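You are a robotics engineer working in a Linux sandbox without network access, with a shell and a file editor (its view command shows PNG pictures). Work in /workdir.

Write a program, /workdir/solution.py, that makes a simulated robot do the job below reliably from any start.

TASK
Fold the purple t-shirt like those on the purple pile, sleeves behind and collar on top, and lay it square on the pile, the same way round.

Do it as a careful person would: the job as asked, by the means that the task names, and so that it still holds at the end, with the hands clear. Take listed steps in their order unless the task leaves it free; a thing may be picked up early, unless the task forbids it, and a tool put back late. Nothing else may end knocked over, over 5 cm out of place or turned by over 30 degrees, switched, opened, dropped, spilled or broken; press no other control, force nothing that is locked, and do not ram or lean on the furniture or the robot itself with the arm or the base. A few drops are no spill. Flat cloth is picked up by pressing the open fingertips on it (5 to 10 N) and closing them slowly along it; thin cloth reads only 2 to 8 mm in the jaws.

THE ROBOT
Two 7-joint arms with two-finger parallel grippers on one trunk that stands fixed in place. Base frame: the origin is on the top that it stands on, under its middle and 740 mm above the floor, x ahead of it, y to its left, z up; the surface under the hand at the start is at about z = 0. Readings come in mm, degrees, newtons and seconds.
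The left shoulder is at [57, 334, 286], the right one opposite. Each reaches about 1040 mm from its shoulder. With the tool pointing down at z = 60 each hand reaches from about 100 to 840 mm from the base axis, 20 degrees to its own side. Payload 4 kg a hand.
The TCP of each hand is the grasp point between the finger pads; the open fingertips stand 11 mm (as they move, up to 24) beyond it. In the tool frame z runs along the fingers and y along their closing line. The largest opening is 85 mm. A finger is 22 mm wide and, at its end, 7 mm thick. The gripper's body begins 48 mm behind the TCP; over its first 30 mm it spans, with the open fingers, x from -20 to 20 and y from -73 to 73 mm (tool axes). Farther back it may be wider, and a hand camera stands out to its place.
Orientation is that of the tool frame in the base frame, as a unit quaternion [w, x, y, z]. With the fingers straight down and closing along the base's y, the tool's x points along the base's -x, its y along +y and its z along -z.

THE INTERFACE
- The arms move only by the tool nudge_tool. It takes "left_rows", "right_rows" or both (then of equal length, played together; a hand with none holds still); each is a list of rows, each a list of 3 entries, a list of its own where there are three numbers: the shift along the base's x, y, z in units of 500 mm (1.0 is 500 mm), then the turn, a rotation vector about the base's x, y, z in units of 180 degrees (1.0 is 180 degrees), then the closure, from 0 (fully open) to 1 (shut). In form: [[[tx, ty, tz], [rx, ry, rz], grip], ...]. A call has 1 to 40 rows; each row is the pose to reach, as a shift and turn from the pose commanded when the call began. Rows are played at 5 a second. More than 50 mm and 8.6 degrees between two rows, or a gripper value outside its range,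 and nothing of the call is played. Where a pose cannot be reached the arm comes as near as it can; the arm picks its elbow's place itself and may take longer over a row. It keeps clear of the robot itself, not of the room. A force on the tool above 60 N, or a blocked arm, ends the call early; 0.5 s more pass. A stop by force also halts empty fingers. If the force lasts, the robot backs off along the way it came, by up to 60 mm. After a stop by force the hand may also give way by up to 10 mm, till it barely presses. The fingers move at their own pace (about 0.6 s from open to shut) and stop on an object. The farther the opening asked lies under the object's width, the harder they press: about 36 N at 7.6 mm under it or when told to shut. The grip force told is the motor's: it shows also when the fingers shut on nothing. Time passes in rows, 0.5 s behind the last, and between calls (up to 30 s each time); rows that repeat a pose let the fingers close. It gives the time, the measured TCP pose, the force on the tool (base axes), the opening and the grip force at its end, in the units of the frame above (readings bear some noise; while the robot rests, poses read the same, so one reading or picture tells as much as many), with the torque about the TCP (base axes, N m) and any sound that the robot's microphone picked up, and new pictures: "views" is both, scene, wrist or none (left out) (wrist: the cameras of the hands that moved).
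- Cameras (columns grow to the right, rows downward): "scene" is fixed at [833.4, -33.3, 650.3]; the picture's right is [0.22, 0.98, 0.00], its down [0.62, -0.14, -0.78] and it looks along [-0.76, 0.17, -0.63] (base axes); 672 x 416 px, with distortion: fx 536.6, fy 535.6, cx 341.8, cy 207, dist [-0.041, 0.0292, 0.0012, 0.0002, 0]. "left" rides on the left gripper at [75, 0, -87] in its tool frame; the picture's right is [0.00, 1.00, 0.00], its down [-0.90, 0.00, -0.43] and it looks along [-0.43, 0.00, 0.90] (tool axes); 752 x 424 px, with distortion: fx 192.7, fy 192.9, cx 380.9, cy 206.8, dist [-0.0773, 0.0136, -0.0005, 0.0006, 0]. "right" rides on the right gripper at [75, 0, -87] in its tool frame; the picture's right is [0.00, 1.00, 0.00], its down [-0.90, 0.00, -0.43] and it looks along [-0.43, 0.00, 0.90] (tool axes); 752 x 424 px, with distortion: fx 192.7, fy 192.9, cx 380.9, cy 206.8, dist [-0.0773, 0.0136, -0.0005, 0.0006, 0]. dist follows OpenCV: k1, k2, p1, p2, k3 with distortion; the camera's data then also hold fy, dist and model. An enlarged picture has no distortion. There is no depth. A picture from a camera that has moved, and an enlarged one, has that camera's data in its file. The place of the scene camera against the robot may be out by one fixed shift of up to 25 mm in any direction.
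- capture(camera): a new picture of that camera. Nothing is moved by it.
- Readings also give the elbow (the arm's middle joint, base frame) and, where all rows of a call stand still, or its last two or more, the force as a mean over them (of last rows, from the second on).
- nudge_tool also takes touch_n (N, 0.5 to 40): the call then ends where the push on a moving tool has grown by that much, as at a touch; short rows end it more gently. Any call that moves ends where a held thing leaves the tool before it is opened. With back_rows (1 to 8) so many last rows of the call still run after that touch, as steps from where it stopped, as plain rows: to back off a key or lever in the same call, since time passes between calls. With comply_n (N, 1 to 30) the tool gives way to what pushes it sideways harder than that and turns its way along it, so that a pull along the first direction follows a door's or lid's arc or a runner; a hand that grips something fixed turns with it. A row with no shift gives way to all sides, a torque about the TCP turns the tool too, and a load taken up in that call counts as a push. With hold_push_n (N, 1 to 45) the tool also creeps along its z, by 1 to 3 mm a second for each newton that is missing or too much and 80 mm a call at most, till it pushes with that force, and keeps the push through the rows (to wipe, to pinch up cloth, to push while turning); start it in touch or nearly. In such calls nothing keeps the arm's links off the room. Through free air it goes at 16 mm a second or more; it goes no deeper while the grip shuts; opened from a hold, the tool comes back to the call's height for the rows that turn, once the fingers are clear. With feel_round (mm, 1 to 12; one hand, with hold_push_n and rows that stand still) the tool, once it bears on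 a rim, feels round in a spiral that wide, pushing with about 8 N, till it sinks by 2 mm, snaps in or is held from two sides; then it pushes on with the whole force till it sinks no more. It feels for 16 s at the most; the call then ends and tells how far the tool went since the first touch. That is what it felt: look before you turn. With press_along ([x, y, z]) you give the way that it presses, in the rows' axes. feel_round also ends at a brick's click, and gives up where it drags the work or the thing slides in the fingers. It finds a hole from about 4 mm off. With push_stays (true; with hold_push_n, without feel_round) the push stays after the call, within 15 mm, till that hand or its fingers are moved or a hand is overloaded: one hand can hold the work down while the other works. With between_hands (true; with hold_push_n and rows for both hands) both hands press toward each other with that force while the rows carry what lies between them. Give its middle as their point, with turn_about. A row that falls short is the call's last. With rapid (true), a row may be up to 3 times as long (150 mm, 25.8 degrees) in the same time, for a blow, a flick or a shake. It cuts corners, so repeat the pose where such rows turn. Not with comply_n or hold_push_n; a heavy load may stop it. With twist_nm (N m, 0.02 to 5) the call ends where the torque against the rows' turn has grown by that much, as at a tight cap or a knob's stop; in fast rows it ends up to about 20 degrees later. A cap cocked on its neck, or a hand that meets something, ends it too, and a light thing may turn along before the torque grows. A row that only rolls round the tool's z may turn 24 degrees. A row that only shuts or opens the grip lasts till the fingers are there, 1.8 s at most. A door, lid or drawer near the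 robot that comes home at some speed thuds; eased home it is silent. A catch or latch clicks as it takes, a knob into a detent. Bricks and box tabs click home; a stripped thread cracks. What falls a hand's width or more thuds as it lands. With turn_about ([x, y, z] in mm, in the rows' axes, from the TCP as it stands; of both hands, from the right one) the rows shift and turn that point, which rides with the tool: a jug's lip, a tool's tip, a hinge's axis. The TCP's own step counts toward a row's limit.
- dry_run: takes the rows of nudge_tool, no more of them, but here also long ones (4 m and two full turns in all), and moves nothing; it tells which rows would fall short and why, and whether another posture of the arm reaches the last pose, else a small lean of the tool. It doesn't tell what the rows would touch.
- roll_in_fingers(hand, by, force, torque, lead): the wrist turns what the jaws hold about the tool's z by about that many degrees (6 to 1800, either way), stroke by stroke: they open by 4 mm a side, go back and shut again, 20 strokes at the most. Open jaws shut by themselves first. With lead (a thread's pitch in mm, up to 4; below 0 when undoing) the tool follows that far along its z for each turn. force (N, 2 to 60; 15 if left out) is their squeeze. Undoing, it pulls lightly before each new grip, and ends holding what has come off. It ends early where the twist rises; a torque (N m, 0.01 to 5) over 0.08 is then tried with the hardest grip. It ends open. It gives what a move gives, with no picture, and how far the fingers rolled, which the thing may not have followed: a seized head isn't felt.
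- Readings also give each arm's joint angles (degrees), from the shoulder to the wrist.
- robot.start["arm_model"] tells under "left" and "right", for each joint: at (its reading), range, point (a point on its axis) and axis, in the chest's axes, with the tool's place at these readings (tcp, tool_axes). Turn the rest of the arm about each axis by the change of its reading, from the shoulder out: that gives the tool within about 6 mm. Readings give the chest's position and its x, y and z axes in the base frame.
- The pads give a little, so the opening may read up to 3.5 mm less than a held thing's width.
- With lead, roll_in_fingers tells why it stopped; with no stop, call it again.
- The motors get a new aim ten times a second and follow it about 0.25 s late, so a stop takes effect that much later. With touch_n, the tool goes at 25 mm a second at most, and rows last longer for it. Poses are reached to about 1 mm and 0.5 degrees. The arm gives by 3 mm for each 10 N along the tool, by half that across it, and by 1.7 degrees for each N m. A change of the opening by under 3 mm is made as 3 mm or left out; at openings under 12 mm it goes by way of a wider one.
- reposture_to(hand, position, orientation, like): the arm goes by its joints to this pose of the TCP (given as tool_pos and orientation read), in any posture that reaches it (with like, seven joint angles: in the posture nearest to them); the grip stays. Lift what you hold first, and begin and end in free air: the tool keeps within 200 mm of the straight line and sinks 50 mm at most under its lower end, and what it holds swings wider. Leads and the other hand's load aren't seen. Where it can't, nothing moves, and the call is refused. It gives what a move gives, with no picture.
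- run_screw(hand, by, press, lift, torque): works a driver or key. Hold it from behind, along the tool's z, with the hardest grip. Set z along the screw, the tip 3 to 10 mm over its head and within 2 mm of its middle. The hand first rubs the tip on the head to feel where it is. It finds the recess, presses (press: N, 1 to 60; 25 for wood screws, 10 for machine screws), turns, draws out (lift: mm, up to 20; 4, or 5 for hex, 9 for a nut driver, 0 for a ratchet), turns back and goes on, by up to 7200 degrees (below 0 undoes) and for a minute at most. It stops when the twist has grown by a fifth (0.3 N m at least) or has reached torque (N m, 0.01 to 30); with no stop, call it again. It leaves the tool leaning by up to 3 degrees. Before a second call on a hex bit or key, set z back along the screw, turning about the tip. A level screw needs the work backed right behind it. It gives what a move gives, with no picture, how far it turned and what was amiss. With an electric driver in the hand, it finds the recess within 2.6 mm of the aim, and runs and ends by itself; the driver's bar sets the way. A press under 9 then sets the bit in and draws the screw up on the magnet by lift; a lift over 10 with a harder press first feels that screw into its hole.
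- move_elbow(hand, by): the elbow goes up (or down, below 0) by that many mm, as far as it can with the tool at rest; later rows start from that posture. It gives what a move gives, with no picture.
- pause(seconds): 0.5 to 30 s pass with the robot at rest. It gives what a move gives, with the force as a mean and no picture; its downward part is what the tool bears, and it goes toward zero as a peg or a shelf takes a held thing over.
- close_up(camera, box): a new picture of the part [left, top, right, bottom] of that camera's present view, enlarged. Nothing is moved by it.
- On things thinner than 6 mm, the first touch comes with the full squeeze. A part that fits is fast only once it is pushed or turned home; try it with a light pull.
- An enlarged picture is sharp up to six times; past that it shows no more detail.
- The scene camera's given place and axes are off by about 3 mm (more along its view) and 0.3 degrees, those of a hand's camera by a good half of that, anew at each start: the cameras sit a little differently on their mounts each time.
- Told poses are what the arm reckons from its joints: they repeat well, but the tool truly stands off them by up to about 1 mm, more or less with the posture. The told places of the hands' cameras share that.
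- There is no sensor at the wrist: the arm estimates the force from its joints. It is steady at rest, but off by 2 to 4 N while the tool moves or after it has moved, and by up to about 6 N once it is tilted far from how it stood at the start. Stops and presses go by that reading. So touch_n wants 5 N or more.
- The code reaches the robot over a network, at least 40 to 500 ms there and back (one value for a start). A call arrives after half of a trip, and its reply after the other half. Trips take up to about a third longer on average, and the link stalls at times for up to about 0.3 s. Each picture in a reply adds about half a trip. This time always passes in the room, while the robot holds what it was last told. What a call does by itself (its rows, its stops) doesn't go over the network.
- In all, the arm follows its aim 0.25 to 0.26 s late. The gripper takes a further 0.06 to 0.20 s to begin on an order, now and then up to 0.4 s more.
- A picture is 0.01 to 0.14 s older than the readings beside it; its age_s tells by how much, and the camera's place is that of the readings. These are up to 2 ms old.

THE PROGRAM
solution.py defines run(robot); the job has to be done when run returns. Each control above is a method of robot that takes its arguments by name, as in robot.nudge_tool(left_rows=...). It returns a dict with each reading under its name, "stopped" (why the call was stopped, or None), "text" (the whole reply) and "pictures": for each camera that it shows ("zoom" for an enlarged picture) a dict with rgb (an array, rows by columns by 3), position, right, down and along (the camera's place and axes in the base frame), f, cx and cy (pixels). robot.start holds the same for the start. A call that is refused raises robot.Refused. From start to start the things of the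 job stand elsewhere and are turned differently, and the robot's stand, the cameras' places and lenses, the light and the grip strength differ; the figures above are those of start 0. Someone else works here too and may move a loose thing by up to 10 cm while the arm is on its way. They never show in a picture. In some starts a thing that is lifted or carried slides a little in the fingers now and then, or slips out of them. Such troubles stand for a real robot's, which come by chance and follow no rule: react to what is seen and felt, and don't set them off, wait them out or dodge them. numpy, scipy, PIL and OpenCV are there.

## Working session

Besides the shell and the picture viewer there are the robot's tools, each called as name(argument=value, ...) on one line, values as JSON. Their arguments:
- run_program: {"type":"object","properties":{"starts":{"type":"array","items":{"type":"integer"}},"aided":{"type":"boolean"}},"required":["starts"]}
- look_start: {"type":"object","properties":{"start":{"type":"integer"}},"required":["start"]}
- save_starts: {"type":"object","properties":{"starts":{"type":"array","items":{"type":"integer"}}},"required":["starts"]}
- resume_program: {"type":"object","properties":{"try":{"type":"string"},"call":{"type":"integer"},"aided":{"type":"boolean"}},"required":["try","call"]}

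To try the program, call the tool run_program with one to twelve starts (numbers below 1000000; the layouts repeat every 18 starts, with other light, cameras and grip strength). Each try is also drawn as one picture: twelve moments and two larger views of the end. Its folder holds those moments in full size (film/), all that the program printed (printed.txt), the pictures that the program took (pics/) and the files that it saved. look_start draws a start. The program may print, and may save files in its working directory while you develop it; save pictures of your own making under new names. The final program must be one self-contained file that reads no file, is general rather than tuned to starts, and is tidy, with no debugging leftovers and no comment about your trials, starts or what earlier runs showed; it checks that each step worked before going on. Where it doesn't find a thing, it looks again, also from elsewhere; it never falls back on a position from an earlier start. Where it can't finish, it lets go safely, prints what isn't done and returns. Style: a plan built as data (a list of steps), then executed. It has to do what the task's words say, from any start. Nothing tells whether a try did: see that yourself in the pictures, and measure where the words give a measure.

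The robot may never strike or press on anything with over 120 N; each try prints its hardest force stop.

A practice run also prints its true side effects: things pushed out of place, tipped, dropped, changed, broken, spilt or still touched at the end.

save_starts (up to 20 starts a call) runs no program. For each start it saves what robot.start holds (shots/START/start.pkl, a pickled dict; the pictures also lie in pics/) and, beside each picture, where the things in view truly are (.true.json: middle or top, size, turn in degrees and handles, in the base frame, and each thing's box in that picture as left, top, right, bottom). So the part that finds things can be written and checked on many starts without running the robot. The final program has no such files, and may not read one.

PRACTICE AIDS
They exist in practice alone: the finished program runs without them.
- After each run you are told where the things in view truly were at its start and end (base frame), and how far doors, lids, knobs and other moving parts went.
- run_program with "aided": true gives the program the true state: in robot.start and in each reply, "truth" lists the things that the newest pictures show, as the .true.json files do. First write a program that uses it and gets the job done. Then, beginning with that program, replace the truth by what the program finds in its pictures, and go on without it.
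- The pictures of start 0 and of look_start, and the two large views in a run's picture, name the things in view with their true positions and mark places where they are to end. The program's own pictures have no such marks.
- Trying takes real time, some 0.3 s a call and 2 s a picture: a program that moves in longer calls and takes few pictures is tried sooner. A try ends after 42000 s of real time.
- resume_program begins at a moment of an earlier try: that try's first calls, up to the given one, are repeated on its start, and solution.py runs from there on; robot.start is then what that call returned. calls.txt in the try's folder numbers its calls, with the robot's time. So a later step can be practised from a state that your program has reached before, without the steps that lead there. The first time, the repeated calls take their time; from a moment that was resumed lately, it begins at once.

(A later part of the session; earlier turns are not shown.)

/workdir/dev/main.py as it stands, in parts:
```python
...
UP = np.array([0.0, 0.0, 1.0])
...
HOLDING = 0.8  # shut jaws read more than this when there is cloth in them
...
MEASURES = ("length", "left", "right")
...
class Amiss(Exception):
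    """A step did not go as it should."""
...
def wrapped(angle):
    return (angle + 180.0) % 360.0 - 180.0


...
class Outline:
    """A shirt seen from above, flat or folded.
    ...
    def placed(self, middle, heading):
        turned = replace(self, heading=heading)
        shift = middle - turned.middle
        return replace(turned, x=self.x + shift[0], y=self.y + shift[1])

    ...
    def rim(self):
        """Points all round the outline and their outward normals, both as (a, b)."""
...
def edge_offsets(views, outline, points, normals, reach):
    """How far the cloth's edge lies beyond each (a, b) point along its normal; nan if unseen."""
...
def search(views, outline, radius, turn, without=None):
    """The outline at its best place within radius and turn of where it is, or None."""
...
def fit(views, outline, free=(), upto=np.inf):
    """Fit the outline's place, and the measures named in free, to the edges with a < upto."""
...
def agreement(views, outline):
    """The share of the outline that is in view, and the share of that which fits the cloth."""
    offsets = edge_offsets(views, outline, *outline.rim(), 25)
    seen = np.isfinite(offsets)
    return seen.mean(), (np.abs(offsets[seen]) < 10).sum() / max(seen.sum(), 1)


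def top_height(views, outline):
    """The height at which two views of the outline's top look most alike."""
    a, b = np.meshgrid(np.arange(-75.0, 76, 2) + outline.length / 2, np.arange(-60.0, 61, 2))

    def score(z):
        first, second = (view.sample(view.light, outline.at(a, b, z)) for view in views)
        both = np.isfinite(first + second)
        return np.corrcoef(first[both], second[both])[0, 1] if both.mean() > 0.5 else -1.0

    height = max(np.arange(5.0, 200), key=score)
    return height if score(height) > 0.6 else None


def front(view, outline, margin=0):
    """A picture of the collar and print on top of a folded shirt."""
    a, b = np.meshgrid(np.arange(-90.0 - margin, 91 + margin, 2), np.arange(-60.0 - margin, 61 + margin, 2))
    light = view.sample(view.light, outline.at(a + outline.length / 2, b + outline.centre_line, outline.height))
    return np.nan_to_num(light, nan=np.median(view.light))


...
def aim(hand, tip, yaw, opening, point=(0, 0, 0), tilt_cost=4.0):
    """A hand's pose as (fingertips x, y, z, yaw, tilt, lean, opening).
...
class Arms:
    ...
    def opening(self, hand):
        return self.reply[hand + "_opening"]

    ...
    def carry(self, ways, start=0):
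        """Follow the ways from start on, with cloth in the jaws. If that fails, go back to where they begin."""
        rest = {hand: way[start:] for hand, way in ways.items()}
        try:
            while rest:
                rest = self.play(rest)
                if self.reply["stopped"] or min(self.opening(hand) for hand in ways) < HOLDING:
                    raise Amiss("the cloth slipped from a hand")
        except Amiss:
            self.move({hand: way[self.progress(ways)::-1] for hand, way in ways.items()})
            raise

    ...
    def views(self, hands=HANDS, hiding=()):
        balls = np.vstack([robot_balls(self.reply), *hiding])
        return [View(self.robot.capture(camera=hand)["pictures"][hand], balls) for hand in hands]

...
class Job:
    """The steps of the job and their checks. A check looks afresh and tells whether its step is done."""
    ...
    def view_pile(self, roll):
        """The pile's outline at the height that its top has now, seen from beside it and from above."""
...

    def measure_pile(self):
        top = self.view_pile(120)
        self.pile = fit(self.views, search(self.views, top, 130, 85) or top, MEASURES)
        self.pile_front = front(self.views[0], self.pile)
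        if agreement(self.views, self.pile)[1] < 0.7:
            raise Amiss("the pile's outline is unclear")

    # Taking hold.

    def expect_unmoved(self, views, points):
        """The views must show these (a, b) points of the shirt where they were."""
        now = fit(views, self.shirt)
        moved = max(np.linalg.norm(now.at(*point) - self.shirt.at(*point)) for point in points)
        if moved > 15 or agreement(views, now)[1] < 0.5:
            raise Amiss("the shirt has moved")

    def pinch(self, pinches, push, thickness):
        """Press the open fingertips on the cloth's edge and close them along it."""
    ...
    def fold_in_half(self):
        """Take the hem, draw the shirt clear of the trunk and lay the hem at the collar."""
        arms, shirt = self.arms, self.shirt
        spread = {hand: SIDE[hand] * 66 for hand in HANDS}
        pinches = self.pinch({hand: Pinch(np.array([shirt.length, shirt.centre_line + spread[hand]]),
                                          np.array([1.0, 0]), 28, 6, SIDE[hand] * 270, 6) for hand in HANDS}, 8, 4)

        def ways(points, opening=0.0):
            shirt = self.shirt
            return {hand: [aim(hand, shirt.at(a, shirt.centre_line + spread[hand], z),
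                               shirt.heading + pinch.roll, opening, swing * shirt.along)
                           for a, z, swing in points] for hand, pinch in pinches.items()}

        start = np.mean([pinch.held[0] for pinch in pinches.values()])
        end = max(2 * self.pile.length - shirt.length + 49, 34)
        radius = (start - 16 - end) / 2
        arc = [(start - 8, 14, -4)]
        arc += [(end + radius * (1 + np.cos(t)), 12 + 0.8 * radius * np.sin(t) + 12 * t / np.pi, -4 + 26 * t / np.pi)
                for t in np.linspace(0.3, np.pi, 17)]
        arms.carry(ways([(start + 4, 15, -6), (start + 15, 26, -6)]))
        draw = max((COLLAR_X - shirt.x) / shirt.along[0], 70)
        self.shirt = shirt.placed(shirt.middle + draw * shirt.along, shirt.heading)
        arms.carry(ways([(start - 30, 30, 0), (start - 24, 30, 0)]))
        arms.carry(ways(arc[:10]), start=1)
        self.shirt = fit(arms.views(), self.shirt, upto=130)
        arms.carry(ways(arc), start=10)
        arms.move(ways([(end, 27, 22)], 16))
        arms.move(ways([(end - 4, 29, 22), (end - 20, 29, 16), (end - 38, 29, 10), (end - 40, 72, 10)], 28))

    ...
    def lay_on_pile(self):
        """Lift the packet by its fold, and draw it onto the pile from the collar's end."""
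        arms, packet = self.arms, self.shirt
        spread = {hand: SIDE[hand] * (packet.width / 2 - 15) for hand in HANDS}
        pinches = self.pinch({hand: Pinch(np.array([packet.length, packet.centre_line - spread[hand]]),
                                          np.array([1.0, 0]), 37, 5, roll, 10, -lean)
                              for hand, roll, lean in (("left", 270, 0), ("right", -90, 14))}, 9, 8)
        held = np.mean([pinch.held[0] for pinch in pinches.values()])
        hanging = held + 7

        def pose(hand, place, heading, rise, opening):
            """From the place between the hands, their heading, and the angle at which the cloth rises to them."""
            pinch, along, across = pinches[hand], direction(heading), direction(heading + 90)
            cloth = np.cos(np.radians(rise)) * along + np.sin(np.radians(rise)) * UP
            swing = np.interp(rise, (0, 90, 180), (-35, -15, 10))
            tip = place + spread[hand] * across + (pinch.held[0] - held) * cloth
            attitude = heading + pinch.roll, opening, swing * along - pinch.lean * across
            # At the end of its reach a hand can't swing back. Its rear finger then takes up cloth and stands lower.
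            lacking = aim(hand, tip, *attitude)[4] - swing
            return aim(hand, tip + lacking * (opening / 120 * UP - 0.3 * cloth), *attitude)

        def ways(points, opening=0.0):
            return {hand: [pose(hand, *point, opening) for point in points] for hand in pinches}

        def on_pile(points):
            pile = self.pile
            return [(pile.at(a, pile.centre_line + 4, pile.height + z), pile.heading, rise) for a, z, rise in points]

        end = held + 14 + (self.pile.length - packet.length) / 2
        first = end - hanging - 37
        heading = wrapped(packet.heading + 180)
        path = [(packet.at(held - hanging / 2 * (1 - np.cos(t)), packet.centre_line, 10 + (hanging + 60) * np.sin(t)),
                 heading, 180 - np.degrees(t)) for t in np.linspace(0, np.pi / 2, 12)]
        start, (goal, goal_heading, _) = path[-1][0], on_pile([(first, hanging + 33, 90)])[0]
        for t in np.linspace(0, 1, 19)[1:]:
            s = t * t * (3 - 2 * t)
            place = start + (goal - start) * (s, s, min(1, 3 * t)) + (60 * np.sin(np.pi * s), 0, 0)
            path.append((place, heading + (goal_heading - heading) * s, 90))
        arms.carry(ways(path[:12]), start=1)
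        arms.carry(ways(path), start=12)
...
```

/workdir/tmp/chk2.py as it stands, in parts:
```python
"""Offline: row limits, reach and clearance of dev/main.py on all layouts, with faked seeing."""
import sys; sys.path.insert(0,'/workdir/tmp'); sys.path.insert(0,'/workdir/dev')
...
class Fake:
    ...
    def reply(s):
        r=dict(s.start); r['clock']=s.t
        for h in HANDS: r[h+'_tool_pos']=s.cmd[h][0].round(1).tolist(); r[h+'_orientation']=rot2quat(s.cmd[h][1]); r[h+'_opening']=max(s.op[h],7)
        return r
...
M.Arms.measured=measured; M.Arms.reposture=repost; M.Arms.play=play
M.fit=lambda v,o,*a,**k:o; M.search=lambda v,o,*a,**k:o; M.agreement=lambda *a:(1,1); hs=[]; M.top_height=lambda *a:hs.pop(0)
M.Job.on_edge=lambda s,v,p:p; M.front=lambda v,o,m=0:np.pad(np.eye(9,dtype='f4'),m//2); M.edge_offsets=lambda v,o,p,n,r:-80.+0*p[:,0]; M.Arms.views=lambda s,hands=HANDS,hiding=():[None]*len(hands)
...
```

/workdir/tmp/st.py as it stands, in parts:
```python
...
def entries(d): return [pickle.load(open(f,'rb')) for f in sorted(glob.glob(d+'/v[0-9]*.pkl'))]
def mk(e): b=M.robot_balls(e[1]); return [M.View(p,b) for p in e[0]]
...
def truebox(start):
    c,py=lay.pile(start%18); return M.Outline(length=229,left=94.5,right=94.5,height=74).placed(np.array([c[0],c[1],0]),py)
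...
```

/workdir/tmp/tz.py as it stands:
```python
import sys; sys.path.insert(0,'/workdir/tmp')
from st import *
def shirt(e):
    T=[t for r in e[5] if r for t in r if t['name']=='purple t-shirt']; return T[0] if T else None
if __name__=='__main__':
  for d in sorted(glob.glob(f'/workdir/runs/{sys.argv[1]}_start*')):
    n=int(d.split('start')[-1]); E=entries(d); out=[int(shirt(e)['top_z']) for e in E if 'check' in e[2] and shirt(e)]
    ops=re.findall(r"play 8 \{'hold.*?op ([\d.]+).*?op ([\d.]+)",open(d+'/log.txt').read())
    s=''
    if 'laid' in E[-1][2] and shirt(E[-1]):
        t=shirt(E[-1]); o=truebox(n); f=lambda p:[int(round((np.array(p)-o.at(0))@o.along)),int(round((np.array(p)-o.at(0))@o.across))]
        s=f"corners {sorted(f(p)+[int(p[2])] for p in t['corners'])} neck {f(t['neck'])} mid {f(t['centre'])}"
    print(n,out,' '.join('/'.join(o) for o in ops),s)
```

```bash
cd /workdir; cp dev/main.py dev/main_v4.py; python - <<'E'
s=open('dev/main.py').read()
def rep(a,b):
    global s
    assert s.count(a)==1,(s.count(a),a); s=s.replace(a,b)
def between(a,b,new):
    global s
    i=s.index(a); j=s.index(b,i); s=s[:i]+new+s[j:]
rep('''                if self.reply["stopped"] or min(self.opening(hand) for hand in ways) < HOLDING:''','''                if min(self.opening(hand) for hand in ways) < HOLDING:''')
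rep('''def top_height(views, outline):''','''def mean_gap(views, outline):
    """How far the outline lies from the cloth's edge on average."""
    return np.nanmean(np.abs(edge_offsets(views, outline, *outline.rim(), 25)))


def top_height(views, outline):''')
between("    def measure_pile(self):","    # Taking hold.",'''    def measure_pile(self):
        top = self.view_pile(120)
        pile = search(self.views, top.placed(top.middle, 0), 130, 85)
        if pile is None or agreement(self.views, fit(self.views, pile, MEASURES))[1] < 0.7:
            raise Amiss("the pile's outline is unclear")
        self.pile, reverse = (fit(self.views, pile.placed(pile.middle, pile.heading + turn), MEASURES)
                              for turn in (0, 180))
        if mean_gap(self.views, reverse) < mean_gap(self.views, self.pile):
            raise Amiss("the pile's collar does not face the robot")
        self.pile_front = front(self.views[0], self.pile)

''')
rep("shirt.length + 49, 34)","shirt.length + 55, 38)")
rep('''        held = np.mean([pinch.held[0] for pinch in pinches.values()])
        hanging = held + 7
''','''        # Less cloth hangs from a hand that stands farther in or has more of it in its jaws.
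        lengths = {hand: pinch.held[0] + 30 - 3 * arms.opening(hand) for hand, pinch in pinches.items()}
        hanging = np.mean(list(lengths.values()))
''')
rep("(pinch.held[0] - held) * cloth","(lengths[hand] - hanging) * cloth")
rep('''            # At the end of its reach a hand can't swing back. Its rear finger then takes up cloth and stands lower.
            lacking = aim(hand, tip, *attitude)[4] - swing
            return aim(hand, tip + lacking * (opening / 120 * UP - 0.3 * cloth), *attitude)
''','''            # At the end of its reach a hand can't swing back, and cloth wraps round its rear finger.
            taken_up = 0.2 * (aim(hand, tip, *attitude)[4] - swing)
            return aim(hand, tip - taken_up * cloth, *attitude)
''')
rep('''        end = held + 14 + (self.pile.length - packet.length) / 2
        first = end - hanging - 37
        heading = wrapped(packet.heading + 180)
''','''        end = hanging + 3 + (self.pile.length - packet.length) / 2
        first = end - hanging - 37
        heading, held = wrapped(packet.heading + 180), np.mean([pinch.held[0] for pinch in pinches.values()])
''')
open('dev/main.py','w').write(s)
s=open('tmp/chk2.py').read()
s=s.replace("M.fit=lambda v,o,*a,**k:o; M.search=lambda v,o,*a,**k:o;","M.fit=lambda v,o,*a,**k:o; M.mean_gap=lambda *a:1; M.search=lambda v,o,*a,**k:o.placed(o.middle,py) if o.height==54 else o;")
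open('tmp/chk2.py','w').write(s)
E
awk 'length>120' dev/main.py
cat > tmp/mp.py <<'E'
"""replay find_shirt / find_pile / measure_pile on dumped views"""
import sys,os; sys.path.insert(0,'/workdir/tmp')
from tz import *
for d in sorted(glob.glob('/workdir/runs/01[123]_start*'))[int(sys.argv[1])::2]:
    n=int(d.split('start')[-1]); E=[e for e in entries(d) if 'measure_pile' in e[2]]; out=[]
    job=M.Job.__new__(M.Job); job.pile=M.Outline(**E[0][4]); Q=[mk(e) for e in E]
    class A:
        def look(s,*a): return Q.pop(0)
    job.arms=A()
    while Q:
        try: job.measure_pile(); P=job.pile; o=truebox(n); dm=P.middle-o.middle; out.append('dh %.1f d %.0f %.0f L %.0f W %.0f H %.0f'%(P.heading-o.heading,dm@o.along,dm@o.across,P.length,P.width,P.height))
        except M.Amiss as e: out.append(str(e))
    print(n,*out,sep=' | ')
E
(python tmp/mp.py 0 & python tmp/mp.py 1; wait); (for l in "5 8 11" "4 14 9"; do timeout 300 python tmp/chk2.py $l & done; wait) 2>&1 | sed 's/np.float64//g' | cut -c1-330
```

```text
39 | dh 1.1 d 0 -1 L 218 W 176 H 55
41 | dh 0.6 d -1 -3 L 218 W 176 H 55
43 | dh 1.1 d 1 1 L 219 W 176 H 56
46 | dh 0.9 d 3 -2 L 218 W 176 H 53
48 | dh 1.4 d -0 -3 L 221 W 177 H 52
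53 | dh 1.4 d -1 -4 L 218 W 175 H 57
55 | dh 0.9 d -1 -1 L 220 W 177 H 54 | dh 1.2 d -1 -1 L 220 W 177 H 55
59 | dh 0.5 d -2 -1 L 217 W 175 H 53 | dh 0.7 d -2 -1 L 217 W 174 H 54
62 | dh 0.7 d -3 -1 L 221 W 177 H 55 | dh 0.8 d -3 -1 L 221 W 177 H 56
64 | dh 1.0 d -4 -1 L 218 W 175 H 57 | dh 1.3 d -4 -1 L 219 W 176 H 56
67 | dh 1.1 d 1 -4 L 221 W 177 H 55 | dh 1.4 d 1 -5 L 220 W 177 H 56
70 | dh 0.9 d 2 -1 L 218 W 176 H 53
71 | dh 1.3 d -1 -1 L 220 W 177 H 55 | dh 1.5 d -1 -2 L 220 W 177 H 56
74 | dh 0.3 d 1 1 L 219 W 176 H 56 | dh 0.4 d 1 1 L 219 W 176 H 56
77 | dh 0.6 d 3 0 L 218 W 176 H 54 | dh 1.0 d 3 -0 L 219 W 176 H 54
80 | dh 0.7 d 3 -6 L 219 W 175 H 59 | dh 0.9 d 3 -7 L 220 W 176 H 58
82 | dh 0.4 d 1 -2 L 220 W 177 H 57
88 | dh 1.0 d 0 -2 L 220 W 176 H 57 | dh 1.2 d 0 -2 L 220 W 177 H 57
37 | dh 0.8 d 2 -2 L 220 W 178 H 53
40 | dh 1.3 d -4 1 L 217 W 175 H 54
42 | dh 1.0 d -1 -4 L 218 W 176 H 57
44 | dh 0.7 d -2 -3 L 219 W 175 H 55
47 | dh 1.1 d -1 1 L 218 W 175 H 54
50 | dh 0.6 d -0 -0 L 219 W 176 H 55
54 | dh 0.8 d 1 -4 L 219 W 176 H 53 | dh 0.9 d 1 -5 L 218 W 175 H 54
56 | dh -0.0 d 2 0 L 219 W 176 H 56 | dh 0.3 d 2 0 L 219 W 176 H 57
61 | dh 0.8 d 1 -5 L 218 W 175 H 56 | dh 1.2 d 1 -5 L 219 W 176 H 55
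63 | dh 1.1 d 2 0 L 220 W 178 H 53 | dh 1.5 d 2 -0 L 221 W 178 H 53
65 | dh 1.0 d -0 1 L 220 W 176 H 54 | dh 1.2 d -1 1 L 220 W 175 H 55
69 | dh 1.1 d 1 1 L 217 W 174 H 54 | dh 1.2 d 1 1 L 217 W 175 H 54
101 | dh 0.6 d 2 -2 L 219 W 176 H 51 | dh 1.0 d 1 -2 L 219 W 176 H 52
72 | dh 0.6 d -0 -1 L 223 W 179 H 54 | dh 0.7 d -0 -2 L 222 W 180 H 55
75 | dh 0.9 d -2 2 L 218 W 176 H 56 | dh 0.8 d -2 1 L 218 W 177 H 56
79 | dh 1.3 d 1 -3 L 217 W 175 H 57 | dh 1.4 d 2 -4 L 216 W 175 H 57
81 | dh 0.8 d -2 -1 L 221 W 178 H 54 | dh 1.0 d -2 -1 L 221 W 179 H 54
83 | dh 0.8 d 1 -5 L 220 W 177 H 55 | dh 0.7 d 2 -5 L 219 W 176 H 55
5 103 191 [(156, 156), (82, 54), (89, 60), (42, 42), (184, 184), (156, 156), (23, -10), (166, 166)]
4 103 192 [(153, 153), (86, 45), (123, 92), (41, 41), (187, 187), (153, 153), (39, 17), (141, 141)]
8 103 188 [(184, 184), (49, 49), (124, 92), (42, 42), (208, 208), (214, 209), (42, 42), (200, 200)]
14 103 198 [(116, 116), (116, 92), (34, 16), (41, 41), (117, 117), (116, 116), (33, 33), (118, 118)]
11 103 187 [(184, 184), (104, 86), (80, 30), (30, 30), (208, 208), (223, 209), (42, 42), (228, 228)]
9 103 189 [(184, 184), (108, 104), (61, 21), (42, 42), (190, 190), (223, 209), (42, 42), (260, 259)]
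```

```bash
cd /workdir && cp dev/main.py solution.py && wc -l solution.py && cat solution.py
```

```text
826 solution.py
"""Fold the t-shirt like those on the pile and lay it square on the pile.

The shirt lies on its front with the collar toward the robot. Both sides are
folded onto its back and the hem is brought up to the collar. The packet is then
turned round under one hand, lifted by its fold and laid on the pile, which turns
it over. All places come from the hand cameras. Lengths are mm, angles degrees.
"""
from contextlib import suppress
from dataclasses import dataclass, replace
from typing import Callable, Optional

import cv2
import numpy as np
from scipy.ndimage import median_filter
from scipy.spatial.transform import Rotation

HANDS = ("left", "right")
SIDE = {"left": 1, "right": -1}
UP = np.array([0.0, 0.0, 1.0])
TRIES = 3

# The robot.
SHOULDER = {hand: np.array([60.0, 330.0 * SIDE[hand], 286.0]) for hand in HANDS}
FINGERTIP = 24.0  # beyond the TCP
WRIST = 333.5  # behind the fingertips
UPPER_ARM, FOREARM = 421.0, 314.0
REACH = (258.0, 718.0)  # from the shoulder to the wrist
WRIST_BEND = 106.0
OPEN = 85.0
HOLDING = 0.8  # shut jaws read more than this when there is cloth in them

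# Half of the shirt's pattern, as (along from the collar, out from the middle).
NECK = [(16, 0), (14, 25), (8, 42), (0, 54), (9, 63)]
SLEEVE = [(43, 142), (113, 262), (203, 207), (190, 168)]
SHIRT_LENGTH = 455.0
MEASURES = ("length", "left", "right")

# Where both arms work well.
COLLAR_X = 305.0  # of the collar during the half fold
PACKET_SPOT = np.array([462.0, 10.0, 0.0])  # of the packet's middle before it is lifted


class Amiss(Exception):
    """A step did not go as it should."""


def direction(heading):
    return np.array([np.cos(np.radians(heading)), np.sin(np.radians(heading)), 0.0])


def wrapped(angle):
    return (angle + 180.0) % 360.0 - 180.0


# ----------------------------------------------------------------- shapes


@dataclass(frozen=True)
class Outline:
    """A shirt seen from above, flat or folded.

    Its coordinates are a, from the collar along the heading, and b, to the left of
    that. left and right tell how far from the collar's middle the side folds lie.
    """

    x: float = 0.0
    y: float = 0.0
    heading: float = 0.0
    length: float = SHIRT_LENGTH
    left: Optional[float] = None
    right: Optional[float] = None
    height: float = 2.0

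    @property
    def along(self):
        return direction(self.heading)

    @property
    def across(self):
        return direction(self.heading + 90)

    @property
    def width(self):
        return self.left + self.right

    @property
    def centre_line(self):
        return 0.0 if None in (self.left, self.right) else (self.left - self.right) / 2

    @property
    def middle(self):
        return self.at(self.length / 2, self.centre_line)

    def at(self, a, b=0.0, z=0.0):
        return (np.array([self.x, self.y, z]) + np.multiply.outer(a, self.along)
                + np.multiply.outer(b, self.across))

    def placed(self, middle, heading):
        turned = replace(self, heading=heading)
        shift = middle - turned.middle
        return replace(turned, x=self.x + shift[0], y=self.y + shift[1])

    def corners(self):
        def half(fold):
            if fold is None:
                return NECK + SLEEVE + [(self.length, SLEEVE[-1][1])]
            shoulder = np.interp(fold, (NECK[-1][1], SLEEVE[0][1]), (NECK[-1][0], SLEEVE[0][0]))
            return NECK + [(shoulder, fold), (self.length, fold)]

        return np.array(half(self.left) + [(a, -b) for a, b in half(self.right)[:0:-1]], float)

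    def rim(self):
        """Points all round the outline and their outward normals, both as (a, b)."""
        points, normals = [], []
        corners = self.corners()
        for start, end in zip(corners, np.roll(corners, -1, axis=0)):
            span = np.linalg.norm(end - start)
            count = max(1, round(span / 10))
            points += [start + (end - start) * (k + 0.5) / count for k in range(count)]
            normals += [np.array([start[1] - end[1], end[0] - start[0]]) / span] * count
        return np.array(points), np.array(normals)


# ----------------------------------------------------------------- seeing


def tool_rotation(reply, hand):
    return Rotation.from_quat(np.roll(reply[hand + "_orientation"], -1))


def robot_balls(reply):
    """The robot's body as balls (x, y, z, radius), to know what it hides."""
    rods = [(np.zeros(3), 700 * UP, 45), (np.array([45.0, 0, 75]), np.array([50.0, 0, 75]), 35)]
    for hand in HANDS:
        tcp, rotation = np.array(reply[hand + "_tool_pos"]), tool_rotation(reply, hand)
        elbow, half = np.array(reply[hand + "_elbow"]), reply[hand + "_opening"] / 2

        def tool(*point):
            return tcp + rotation.apply(point)

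        wrist = tool(0, 0, FINGERTIP - WRIST)
        rods += [(SHOULDER[hand] * (1, 1, 0), SHOULDER[hand], 55), (SHOULDER[hand], elbow, 60),
                 (elbow, wrist, 58), (wrist, tool(0, 0, -130), 50),
                 (tool(0, 0, -100), tool(0, 0, -62), 42), (tool(75, 0, -97), tool(75, 0, -96), 36)]
        for s in (1, -1):
            rods += [(tool(0, s * (half + 4), 15), tool(0, s * (half + 6), -15), 15),
                     (tool(0, s * (half + 10), -22), tool(0, s * 55, -55), 23)]
    return np.array([[*point, radius] for start, end, radius in rods
                     for point in np.linspace(start, end, 2 + int(2 * np.linalg.norm(end - start) / radius))])


class View:
    """One picture of a hand's camera, which tells purple cloth from the rest."""

    def __init__(self, picture, balls):
        self.picture = picture
        self.eye = np.array(picture["position"], float)
        rgb = cv2.GaussianBlur(picture["rgb"].astype(np.float32), (0, 0), 0.9)
        self.light = rgb.sum(-1)
        self.purple = (rgb[..., 2] - rgb[..., 1]) / (self.light + 30)
        offsets = balls[:, :3] - self.eye
        limits = (offsets ** 2).sum(1) - balls[:, 3] ** 2
        self.balls, self.limits = offsets[limits > 0], np.sqrt(limits[limits > 0])

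    def sample(self, layer, points):
        """The layer's values at a grid of points; nan where they are not well in view."""
        picture = self.picture
        rays = points - self.eye
        rays /= np.linalg.norm(rays, axis=-1, keepdims=True)
        depth = np.maximum(rays @ picture["along"], 1e-3)
        x, y = rays @ picture["right"] / depth, rays @ picture["down"] / depth
        k1, k2, p1, p2, k3 = picture["dist"]
        r2 = x * x + y * y
        radial = 1 + r2 * (k1 + r2 * (k2 + r2 * k3))
        column = picture["cx"] + picture["f"] * (x * radial + 2 * p1 * x * y + p2 * (r2 + 2 * x * x))
        row = picture["cy"] + picture["fy"] * (y * radial + p1 * (r2 + 2 * y * y) + 2 * p2 * x * y)
        values = cv2.remap(layer, column.astype(np.float32), row.astype(np.float32), cv2.INTER_LINEAR,
                           borderMode=cv2.BORDER_CONSTANT, borderValue=float("nan"))
        hidden = (rays @ self.balls.T > self.limits).any(-1)
        return np.where(hidden | (depth < 0.4) | (rays[..., 2] > -0.55), np.nan, values)

    def cloth(self, points):
        """From 1 on cloth to -1 beside it; nan where that can't be told."""
        layer = np.where(self.light > 100, np.clip((self.purple - 0.012) / 0.02, -1, 1), np.nan)
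        return self.sample(layer.astype(np.float32), points)


def mean_of_known(values):
    """The mean along the first axis, leaving out nan."""
    count = np.isfinite(values).sum(0)
    return np.where(count > 0, np.nansum(values, 0) / np.maximum(count, 1), np.nan)


def edge_offsets(views, outline, points, normals, reach):
    """How far the cloth's edge lies beyond each (a, b) point along its normal; nan if unseen."""
    steps = np.arange(-reach, reach + 1.0)
    lines = points[:, None] + normals[:, None] * steps[:, None]
    seen = np.array([view.cloth(outline.at(lines[..., 0], lines[..., 1], outline.height)) for view in views])
    last = np.nancumsum(seen, axis=-1).argmax(-1)
    around = np.clip(last[..., None] + np.arange(-3, 5), 0, len(steps) - 1)
    clear = np.isfinite(np.take_along_axis(seen, around, -1)).all(-1)
    return mean_of_known(np.where(clear, steps[last] + 0.5, np.nan))


def search(views, outline, radius, turn, without=None):
    """The outline at its best place within radius and turn of where it is, or None."""
    cell = 6.0
    half = int((np.linalg.norm(outline.corners() - (outline.length / 2, 0), axis=1).max() + 36) / cell)
    steps = cell * np.arange(-half - int(radius / cell), half + int(radius / cell) + 1)
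    corner = outline.middle[:2] + steps[0]
    grid = outline.middle + np.stack(np.broadcast_arrays(steps, steps[:, None], outline.height), -1)
    seen = np.nan_to_num(mean_of_known([view.cloth(grid) for view in views])).astype(np.float32)

    def drawn(shape, origin, size):
        polygon = (shape.at(*shape.corners().T)[:, :2] - origin) / cell
        return cv2.fillPoly(np.zeros((size, size), np.float32), [polygon.round().astype(np.int32)], 1)

    if without is not None:
        seen *= 1 - drawn(without, corner, len(steps))
    best, found = 0.4, None
    for heading in outline.heading + np.arange(-turn, turn + 1, 5):
        inside = drawn(outline.placed(np.zeros(3), heading), -half * cell, 2 * half + 1)
        ring = cv2.dilate(inside, cv2.getStructuringElement(cv2.MORPH_ELLIPSE, (9, 9))) - inside
        scores = cv2.matchTemplate(seen, (inside / inside.sum() - ring / ring.sum()) / 2, cv2.TM_CCORR)
        _, score, _, place = cv2.minMaxLoc(scores)
        if score > best:
            best, found = score, outline.placed(np.append(corner + cell * (np.array(place) + half), 0), heading)
    return found


def fit(views, outline, free=(), upto=np.inf):
    """Fit the outline's place, and the measures named in free, to the edges with a < upto."""
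    for reach in (30, 22, 14, 14):
        points, normals = outline.rim()
        offsets = edge_offsets(views, outline, points, normals, reach)
        (a, b), (out_a, out_b) = points.T, normals.T
        effects = {"length": out_a > 0.999, "left": out_b > 0.999, "right": out_b < -0.999}
        slopes = np.column_stack([out_a, out_b, (out_b * a - out_a * b) / 200] + [effects[name] for name in free])
        used = (np.abs(offsets) < reach - 1) & (a < upto)
        slopes, offsets, change = slopes[used], offsets[used], np.zeros(3 + len(free))
        for scale in (30, 10, 5, 3, 3):
            weighted = slopes.T / (1 + ((offsets - slopes @ change) / scale) ** 2)
            change = np.linalg.solve(weighted @ slopes + 0.3 * np.eye(len(change)), weighted @ offsets)
        x, y, _ = outline.at(change[0], change[1])
        outline = replace(outline, x=x, y=y, heading=outline.heading + np.degrees(change[2] / 200),
                          **{name: getattr(outline, name) + d for name, d in zip(free, change[3:])})
    return outline


def agreement(views, outline):
    """The share of the outline that is in view, and the share of that which fits the cloth."""
    offsets = edge_offsets(views, outline, *outline.rim(), 25)
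    seen = np.isfinite(offsets)
    return seen.mean(), (np.abs(offsets[seen]) < 10).sum() / max(seen.sum(), 1)


def mean_gap(views, outline):
    """How far the outline lies from the cloth's edge on average."""
    return np.nanmean(np.abs(edge_offsets(views, outline, *outline.rim(), 25)))


def top_height(views, outline):
    """The height at which two views of the outline's top look most alike."""
    a, b = np.meshgrid(np.arange(-75.0, 76, 2) + outline.length / 2, np.arange(-60.0, 61, 2))

    def score(z):
        first, second = (view.sample(view.light, outline.at(a, b, z)) for view in views)
        both = np.isfinite(first + second)
        return np.corrcoef(first[both], second[both])[0, 1] if both.mean() > 0.5 else -1.0

    height = max(np.arange(5.0, 200), key=score)
    return height if score(height) > 0.6 else None


def front(view, outline, margin=0):
    """A picture of the collar and print on top of a folded shirt."""
    a, b = np.meshgrid(np.arange(-90.0 - margin, 91 + margin, 2), np.arange(-60.0 - margin, 61 + margin, 2))
    light = view.sample(view.light, outline.at(a + outline.length / 2, b + outline.centre_line, outline.height))
    return np.nan_to_num(light, nan=np.median(view.light))


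# ----------------------------------------------------------------- moving


def aim(hand, tip, yaw, opening, point=(0, 0, 0), tilt_cost=4.0):
    """A hand's pose as (fingertips x, y, z, yaw, tilt, lean, opening).

    Tilt swings the fingers along their closing line and lean across it. point is the
    level direction that they should swing to, as long as the angle. The pose departs
    from that as far as the arm's reach needs. The yaw is counted through whole turns.
    """
    ahead, closing = direction(yaw), direction(yaw + 90)
    more_tilt, more_lean = np.meshgrid(np.arange(-75.0, 76), np.arange(-45.0, 46))
    tilt, lean = np.dot(point, closing) + more_tilt, np.dot(point, ahead) + more_lean
    t, l = np.radians(tilt)[..., None], np.radians(lean)[..., None]
    fingers = np.sin(l) * ahead + np.cos(l) * (np.sin(t) * closing - np.cos(t) * UP)
    arm = tip - WRIST * fingers - SHOULDER[hand]
    span = np.linalg.norm(arm, axis=-1)
    forearm = np.clip((FOREARM ** 2 + span ** 2 - UPPER_ARM ** 2) / (2 * FOREARM * span), -1, 1)
    bend = np.degrees(np.arccos((arm * fingers).sum(-1) / span) - np.arccos(forearm))
    cost = (tilt_cost * more_tilt ** 2 + more_lean ** 2 + 10 * np.maximum(np.abs(lean) - 38, 0) ** 2
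            + 1e4 * (np.abs(span - np.clip(span, *REACH)) + np.maximum(bend - WRIST_BEND, 0)))
    best = np.unravel_index(cost.argmin(), cost.shape)
    return np.array([*tip, yaw, tilt[best], lean[best], opening])


def inward_bearing(hand, place):
    """How far the place lies toward the other arm, seen from the hand's shoulder."""
    x, y, _ = place - SHOULDER[hand]
    return -SIDE[hand] * np.degrees(np.arctan2(y, x))


def elbow_up(hand, pose):
    """Joint angles for an upright hand, with the elbow on top and the wrist wound for its yaw."""
    arm = pose[:3] + WRIST * UP - SHOULDER[hand]
    span, bearing = np.linalg.norm(arm), inward_bearing(hand, pose[:3])
    shoulder, elbow = np.degrees(np.arccos(np.clip(
        [(UPPER_ARM ** 2 + span ** 2 - FOREARM ** 2) / (2 * UPPER_ARM * span),
         (span ** 2 - UPPER_ARM ** 2 - FOREARM ** 2) / (2 * UPPER_ARM * FOREARM)], -1, 1)))
    raised = np.degrees(np.arccos(arm[2] / span)) - shoulder
    return [bearing, raised, 0.0, elbow, 0.0, 180 - raised - elbow, 180 - bearing - SIDE[hand] * pose[3]]


def tool_pose(pose):
    rotation = Rotation.from_euler("ZXY", (pose[3], pose[4], 180 - pose[5]), degrees=True)
    return pose[:3] - rotation.apply((0, 0, FINGERTIP)), rotation


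def row(start, pose):
    """A row of nudge_tool that leads from one pose to the other."""
    (origin, rotation), (tcp, turned) = tool_pose(start), tool_pose(pose)
    return [((tcp - origin) / 500).tolist(), ((turned * rotation.inv()).as_rotvec() / np.pi).tolist(),
< truncated lines 335-559 >
...tips on the cloth's edge and close them along it."""
        arms, shirt = self.arms, self.shirt

        def outward(pinch):
            return pinch.outward[0] * shirt.along + pinch.outward[1] * shirt.across

        def over(hand, pinch, z):
            place = shirt.at(*(pinch.edge + (pinch.outside - pinch.inside) / 2 * pinch.outward), z)
            pose = aim(hand, place, wrapped(shirt.heading + 90) % 180 - 90 + pinch.roll, pinch.inside + pinch.outside,
                       pinch.lean * shirt.across - pinch.tilt * outward(pinch), tilt_cost=200)
            return changed(pose, 11 * abs(np.sin(np.radians(pose[5]))) * UP)

        arms.travel({hand: over(hand, pinch, thickness + 42) for hand, pinch in pinches.items()})
        views = arms.views(pinches)
        self.expect_unmoved(views, [pinch.edge for pinch in pinches.values()])
        pinches = {hand: self.on_edge(view, pinch) for view, (hand, pinch) in zip(views, pinches.items())}
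        arms.move({hand: [over(hand, pinch, thickness + z) for z in (25, 0)] for hand, pinch in pinches.items()})
        arms.move({hand: [changed(pose, -outward(pinch) * (pose[6] / 2 - 2) * shut, pose[6] * (1 - shut))
                          for pose in [arms.pose[hand]] for shut in (0, 0, 0, 0.25, 0.5, 0.75, 1, 1)]
                   for hand, pinch in pinches.items()}, hold_push_n=push)
        for hand in pinches:
            if arms.opening(hand) < HOLDING:
                raise Amiss(f"the {hand} hand caught no cloth")
        return pinches

    def on_edge(self, view, pinch):
        """The pinch, moved onto the edge as the view shows it. The edge may lie well inside of where it belongs."""
        points = pinch.edge - 35 * pinch.outward + np.outer((-7, 0, 7), pinch.outward[::-1])
        offsets = edge_offsets([view], self.shirt, points, np.tile(pinch.outward, (3, 1)), 55)
        offsets = offsets[np.abs(offsets) < 54] - 35
        return replace(pinch, edge=pinch.edge + np.median(offsets) * pinch.outward) if offsets.size else pinch

    # The sides.

    def loose_parts(self, name):
        """Where the sleeve and the hem stand out on that side, as (a, b) for the hand that takes each."""
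        shirt, side, other = self.shirt, SIDE[name], HANDS[name == "left"]
        if getattr(shirt, name) is None:
            return {name: (122, side * 256), other: (shirt.length - 22, side * 167)}
        parts = {}
        for hand, a in ((name, np.arange(70.0, 200, 8)), (other, np.arange(350.0, shirt.length - 20, 8))):
            points = np.column_stack([a, np.full_like(a, side * 170)])
            out = 170 + edge_offsets(self.views, shirt, points, np.tile((0.0, side), (len(a), 1)), 115)
            out = median_filter(np.nan_to_num(out), 3)
            if out.max() > self.pile.width / 2 + 20:
                parts[hand] = (a[out.argmax()], side * out.max())
        return parts

    def fold_side(self, name):
        """The hand of that side takes the sleeve, the other the hem's corner."""
        arms, shirt, side = self.arms, self.shirt, SIDE[name]
        inward = -side * shirt.across
        pinches = self.pinch({hand: Pinch(np.array(edge, float), np.array([0.0, side]), 26, 9, SIDE[hand] * 180, 4)
                              for hand, edge in self.loose_parts(name).items()}, 8, 3)
        arcs = {}
        for hand, pinch in pinches.items():
            # The fold runs a little inward toward the hem, which so stays hidden in the packet.
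            line = side * (self.pile.width / 2 + (14 if hand == name else 4))
            low = 19 if hand == name and getattr(shirt, HANDS[name == "left"]) is not None else 12
            (a, b), yaw = pinch.held, arms.pose[hand][3]
            radius = max(side * (b - line), 20)
            arcs[hand] = [aim(hand, shirt.at(a, b - side * radius * (1 - np.cos(t)),
                                             4 + 0.75 * radius * np.sin(t) + (low - 4) * t / np.pi),
                              yaw, 0, pinch.tilt * inward, tilt_cost=20) for t in np.linspace(0, np.pi, 15)]
        arms.carry({hand: arc[:9] for hand, arc in arcs.items()}, start=1)
        arms.carry(arcs, start=9)
        # The trailing finger strokes the pinched edge flat.
        arms.move({hand: [changed(arc[-1], inward * on + UP * up, opening) for on, up, opening in
                          ((4, 0, 16), (10, 0, 22), (14, 0, 22), (26, 1, 22), (38, 8, 22), (42, 30, 22), (42, 68, 22))]
                   for hand, arc in arcs.items()})

    def side_is_folded(self, name):
        shapes = [replace(self.shirt, height=4, **{name: fold}) for fold in (self.pile.width / 2, None)]
        self.shirt = self.locate(shapes, self.looks_with_both(self.shirt.middle), 130, 20, HANDS)
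        return not self.loose_parts(name)

    # The half fold.

    def fold_in_half(self):
        """Take the hem, draw the shirt clear of the trunk and lay the hem at the collar."""
        arms, shirt = self.arms, self.shirt
        spread = {hand: SIDE[hand] * 66 for hand in HANDS}
        pinches = self.pinch({hand: Pinch(np.array([shirt.length, shirt.centre_line + spread[hand]]),
                                          np.array([1.0, 0]), 28, 6, SIDE[hand] * 270, 6) for hand in HANDS}, 8, 4)

        def ways(points, opening=0.0):
            shirt = self.shirt
            return {hand: [aim(hand, shirt.at(a, shirt.centre_line + spread[hand], z),
                               shirt.heading + pinch.roll, opening, swing * shirt.along)
                           for a, z, swing in points] for hand, pinch in pinches.items()}

        start = np.mean([pinch.held[0] for pinch in pinches.values()])
        end = max(2 * self.pile.length - shirt.length + 55, 38)
        radius = (start - 16 - end) / 2
        arc = [(start - 8, 14, -4)]
        arc += [(end + radius * (1 + np.cos(t)), 12 + 0.8 * radius * np.sin(t) + 12 * t / np.pi, -4 + 26 * t / np.pi)
                for t in np.linspace(0.3, np.pi, 17)]
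        arms.carry(ways([(start + 4, 15, -6), (start + 15, 26, -6)]))
        draw = max((COLLAR_X - shirt.x) / shirt.along[0], 70)
        self.shirt = shirt.placed(shirt.middle + draw * shirt.along, shirt.heading)
        arms.carry(ways([(start - 30, 30, 0), (start - 24, 30, 0)]))
        arms.carry(ways(arc[:10]), start=1)
        self.shirt = fit(arms.views(), self.shirt, upto=130)
        arms.carry(ways(arc), start=10)
        arms.move(ways([(end, 27, 22)], 16))
        arms.move(ways([(end - 4, 29, 22), (end - 20, 29, 16), (end - 38, 29, 10), (end - 40, 72, 10)], 28))

    def is_folded_in_half(self):
        strip, packet = self.shirt, replace(self.shirt, length=self.pile.length, height=10)
        self.arms.travel({"left": aim("left", np.array([420.0, 190, 240]), 180, OPEN),
                          "right": aim("right", np.array([430.0, -340, 220]), -90, OPEN)})
        self.shirt = self.locate([packet, strip], self.looks_with_left(packet.middle, 310, 180), 130, 30, MEASURES)
        if self.shirt.length > 1.5 * self.pile.length:
            return False
        if max(abs(self.shirt.length - self.pile.length), abs(self.shirt.width - self.pile.width)) > 30:
            raise Amiss("the packet is not of the pile's size")
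        return True

    # Onto the pile.

    def turn_round(self):
        """Turn the packet on the table till its fold faces the robot."""
        packet = self.shirt
        turn = 1.03 * ((270 - packet.heading) % 360 - 90)
        self.expect_unmoved(self.arms.look({"left": packet.middle}, 170, 215 - turn), [(packet.length / 2, 0)])
        self.arms.slide(packet.middle + 6 * UP, 215 - turn, PACKET_SPOT - packet.middle, turn)
        self.shirt = packet.placed(PACKET_SPOT, 180)

    def is_turned_round(self):
        self.shirt = self.locate([self.shirt], self.looks_with_left(self.shirt.middle, 310, 180), 130, 85)
        return abs(wrapped(self.shirt.heading - 180)) < 15 and np.linalg.norm(self.shirt.middle - PACKET_SPOT) < 50

    def lay_on_pile(self):
        """Lift the packet by its fold, and draw it onto the pile from the collar's end."""
        arms, packet = self.arms, self.shirt
        spread = {hand: SIDE[hand] * (packet.width / 2 - 15) for hand in HANDS}
        pinches = self.pinch({hand: Pinch(np.array([packet.length, packet.centre_line - spread[hand]]),
                                          np.array([1.0, 0]), 37, 5, roll, 10, -lean)
                              for hand, roll, lean in (("left", 270, 0), ("right", -90, 14))}, 9, 8)
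        # Less cloth hangs from a hand that stands farther in or has more of it in its jaws.
        lengths = {hand: pinch.held[0] + 30 - 3 * arms.opening(hand) for hand, pinch in pinches.items()}
        hanging = np.mean(list(lengths.values()))

        def pose(hand, place, heading, rise, opening):
            """From the place between the hands, their heading, and the angle at which the cloth rises to them."""
            pinch, along, across = pinches[hand], direction(heading), direction(heading + 90)
            cloth = np.cos(np.radians(rise)) * along + np.sin(np.radians(rise)) * UP
            swing = np.interp(rise, (0, 90, 180), (-35, -15, 10))
            tip = place + spread[hand] * across + (lengths[hand] - hanging) * cloth
            attitude = heading + pinch.roll, opening, swing * along - pinch.lean * across
            # At the end of its reach a hand can't swing back, and cloth wraps round its rear finger.
            taken_up = 0.2 * (aim(hand, tip, *attitude)[4] - swing)
            return aim(hand, tip - taken_up * cloth, *attitude)

        def ways(points, opening=0.0):
            return {hand: [pose(hand, *point, opening) for point in points] for hand in pinches}

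        def on_pile(points):
            pile = self.pile
            return [(pile.at(a, pile.centre_line + 4, pile.height + z), pile.heading, rise) for a, z, rise in points]

        end = hanging + 3 + (self.pile.length - packet.length) / 2
        first = end - hanging - 37
        heading, held = wrapped(packet.heading + 180), np.mean([pinch.held[0] for pinch in pinches.values()])
        path = [(packet.at(held - hanging / 2 * (1 - np.cos(t)), packet.centre_line, 10 + (hanging + 60) * np.sin(t)),
                 heading, 180 - np.degrees(t)) for t in np.linspace(0, np.pi / 2, 12)]
        start, (goal, goal_heading, _) = path[-1][0], on_pile([(first, hanging + 33, 90)])[0]
        for t in np.linspace(0, 1, 19)[1:]:
            s = t * t * (3 - 2 * t)
            place = start + (goal - start) * (s, s, min(1, 3 * t)) + (60 * np.sin(np.pi * s), 0, 0)
            path.append((place, heading + (goal_heading - heading) * s, 90))
        arms.carry(ways(path[:12]), start=1)
        arms.carry(ways(path), start=12)
        self.follow_pile([np.append(goal + b * self.pile.across - z * UP, 50)
                          for b in (-70, 0, 70) for z in np.linspace(20, hanging - 20, 5)])
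        lay = [(first + a, hanging + z, 90) for a, z in ((0, 13), (0, -7), (25, -10), (50, -14), (78, -26))]
        lay += [(first + 78 + (end - first - 78) * (t + 0.15 * np.sin(np.pi * t)), 24 + (hanging - 50) * (1 - t),
                 90 * (1 - t)) for t in np.linspace(0, 1, 9)[1:]]
        self.shirt = replace(self.pile, height=self.pile.height + 20)
        arms.move(ways(on_pile(lay)))
        arms.move(ways(on_pile([(end, 26, 0)]), 20))
        arms.move(ways(on_pile([(end + on, z, 0) for on, z in ((4, 28), (20, 30), (40, 38), (45, 80))]), 36))

    def follow_pile(self, hiding):
        """See past the hanging packet whether the pile is still where it was."""
        views = self.arms.views(hiding=hiding)
        pile = search(views, self.pile, 130, 30)
        if pile is not None:
            pile = fit(views, pile)
            if agreement(views, pile)[1] > 0.75 and np.linalg.norm(pile.middle - self.pile.middle) > 15:
                self.pile = pile

    def is_on_pile(self):
        self.arms.travel({"right": aim("right", np.array([430.0, -340, 220]), -90, OPEN)})
        if self.shirt.height < self.pile.height:
            self.is_turned_round()
            return False
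        self.find_on_pile()
        return True

    def find_on_pile(self):
        """Find the shirt on top of the pile by its collar and print, which must look like those under it."""
        top, margin = self.view_pile(240), 50
        if top.height < self.pile.height + 8:
            raise Amiss("the pile has not grown")
        scores = cv2.matchTemplate(front(self.views[0], top, margin), self.pile_front, cv2.TM_CCOEFF_NORMED)
        _, score, _, place = cv2.minMaxLoc(scores)
        if score < 0.6:
            raise Amiss("the shirt does not look like those on the pile")
        x, y, _ = top.at(*(2 * np.array(place) - margin))
        self.shirt = replace(top, x=x, y=y)

    def square_up(self):
        if not self.is_square():
            self.arms.slide(self.shirt.middle + (self.shirt.height - 10) * UP, self.pile.heading + 240,
                            self.pile.middle - self.shirt.middle)
            self.find_on_pile()

    def is_square(self):
        beyond = edge_offsets(self.views, replace(self.pile, height=self.shirt.height - 5), *self.pile.rim(), 50)
        return median_filter(np.nan_to_num(beyond), 3).max() < 25


@dataclass(frozen=True)
class Step:
    name: str
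    action: Callable
    check: Optional[Callable] = None
    arguments: tuple = ()


PLAN = [
    Step("find the shirt", Job.find_shirt),
    Step("find the pile", Job.find_pile),
    Step("measure the pile", Job.measure_pile),
    Step("fold the left side in", Job.fold_side, Job.side_is_folded, ("left",)),
    Step("fold the right side in", Job.fold_side, Job.side_is_folded, ("right",)),
    Step("fold the hem to the collar", Job.fold_in_half, Job.is_folded_in_half),
    Step("turn the packet round", Job.turn_round, Job.is_turned_round),
    Step("look at the pile again", Job.measure_pile),
    Step("lay the packet on the pile", Job.lay_on_pile, Job.is_on_pile),
    Step("square it with the pile", Job.square_up, Job.is_square),
]


def carry_out(job, step):
    """Do the step, and do it again from what its check has seen if it is not done."""
    for _ in range(TRIES):
        try:
            step.action(job, *step.arguments)
            if step.check is None:
                return
        except Amiss as trouble:
            print(f"{step.name}: {trouble}")
            job.arms.let_go()
        if step.check is not None and step.check(job, *step.arguments):
            return
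    raise Amiss(f"{TRIES} tries did not do it")


def run(robot):
    job = Job(robot)
    for number, step in enumerate(PLAN):
        try:
            carry_out(job, step)
        except (Amiss, robot.Refused) as trouble:
            job.arms.let_go()
            print(f"{step.name}: {trouble}. Not done:", "; ".join(step.name for step in PLAN[number:]))
            return
    print("The shirt lies folded on the pile.")
```

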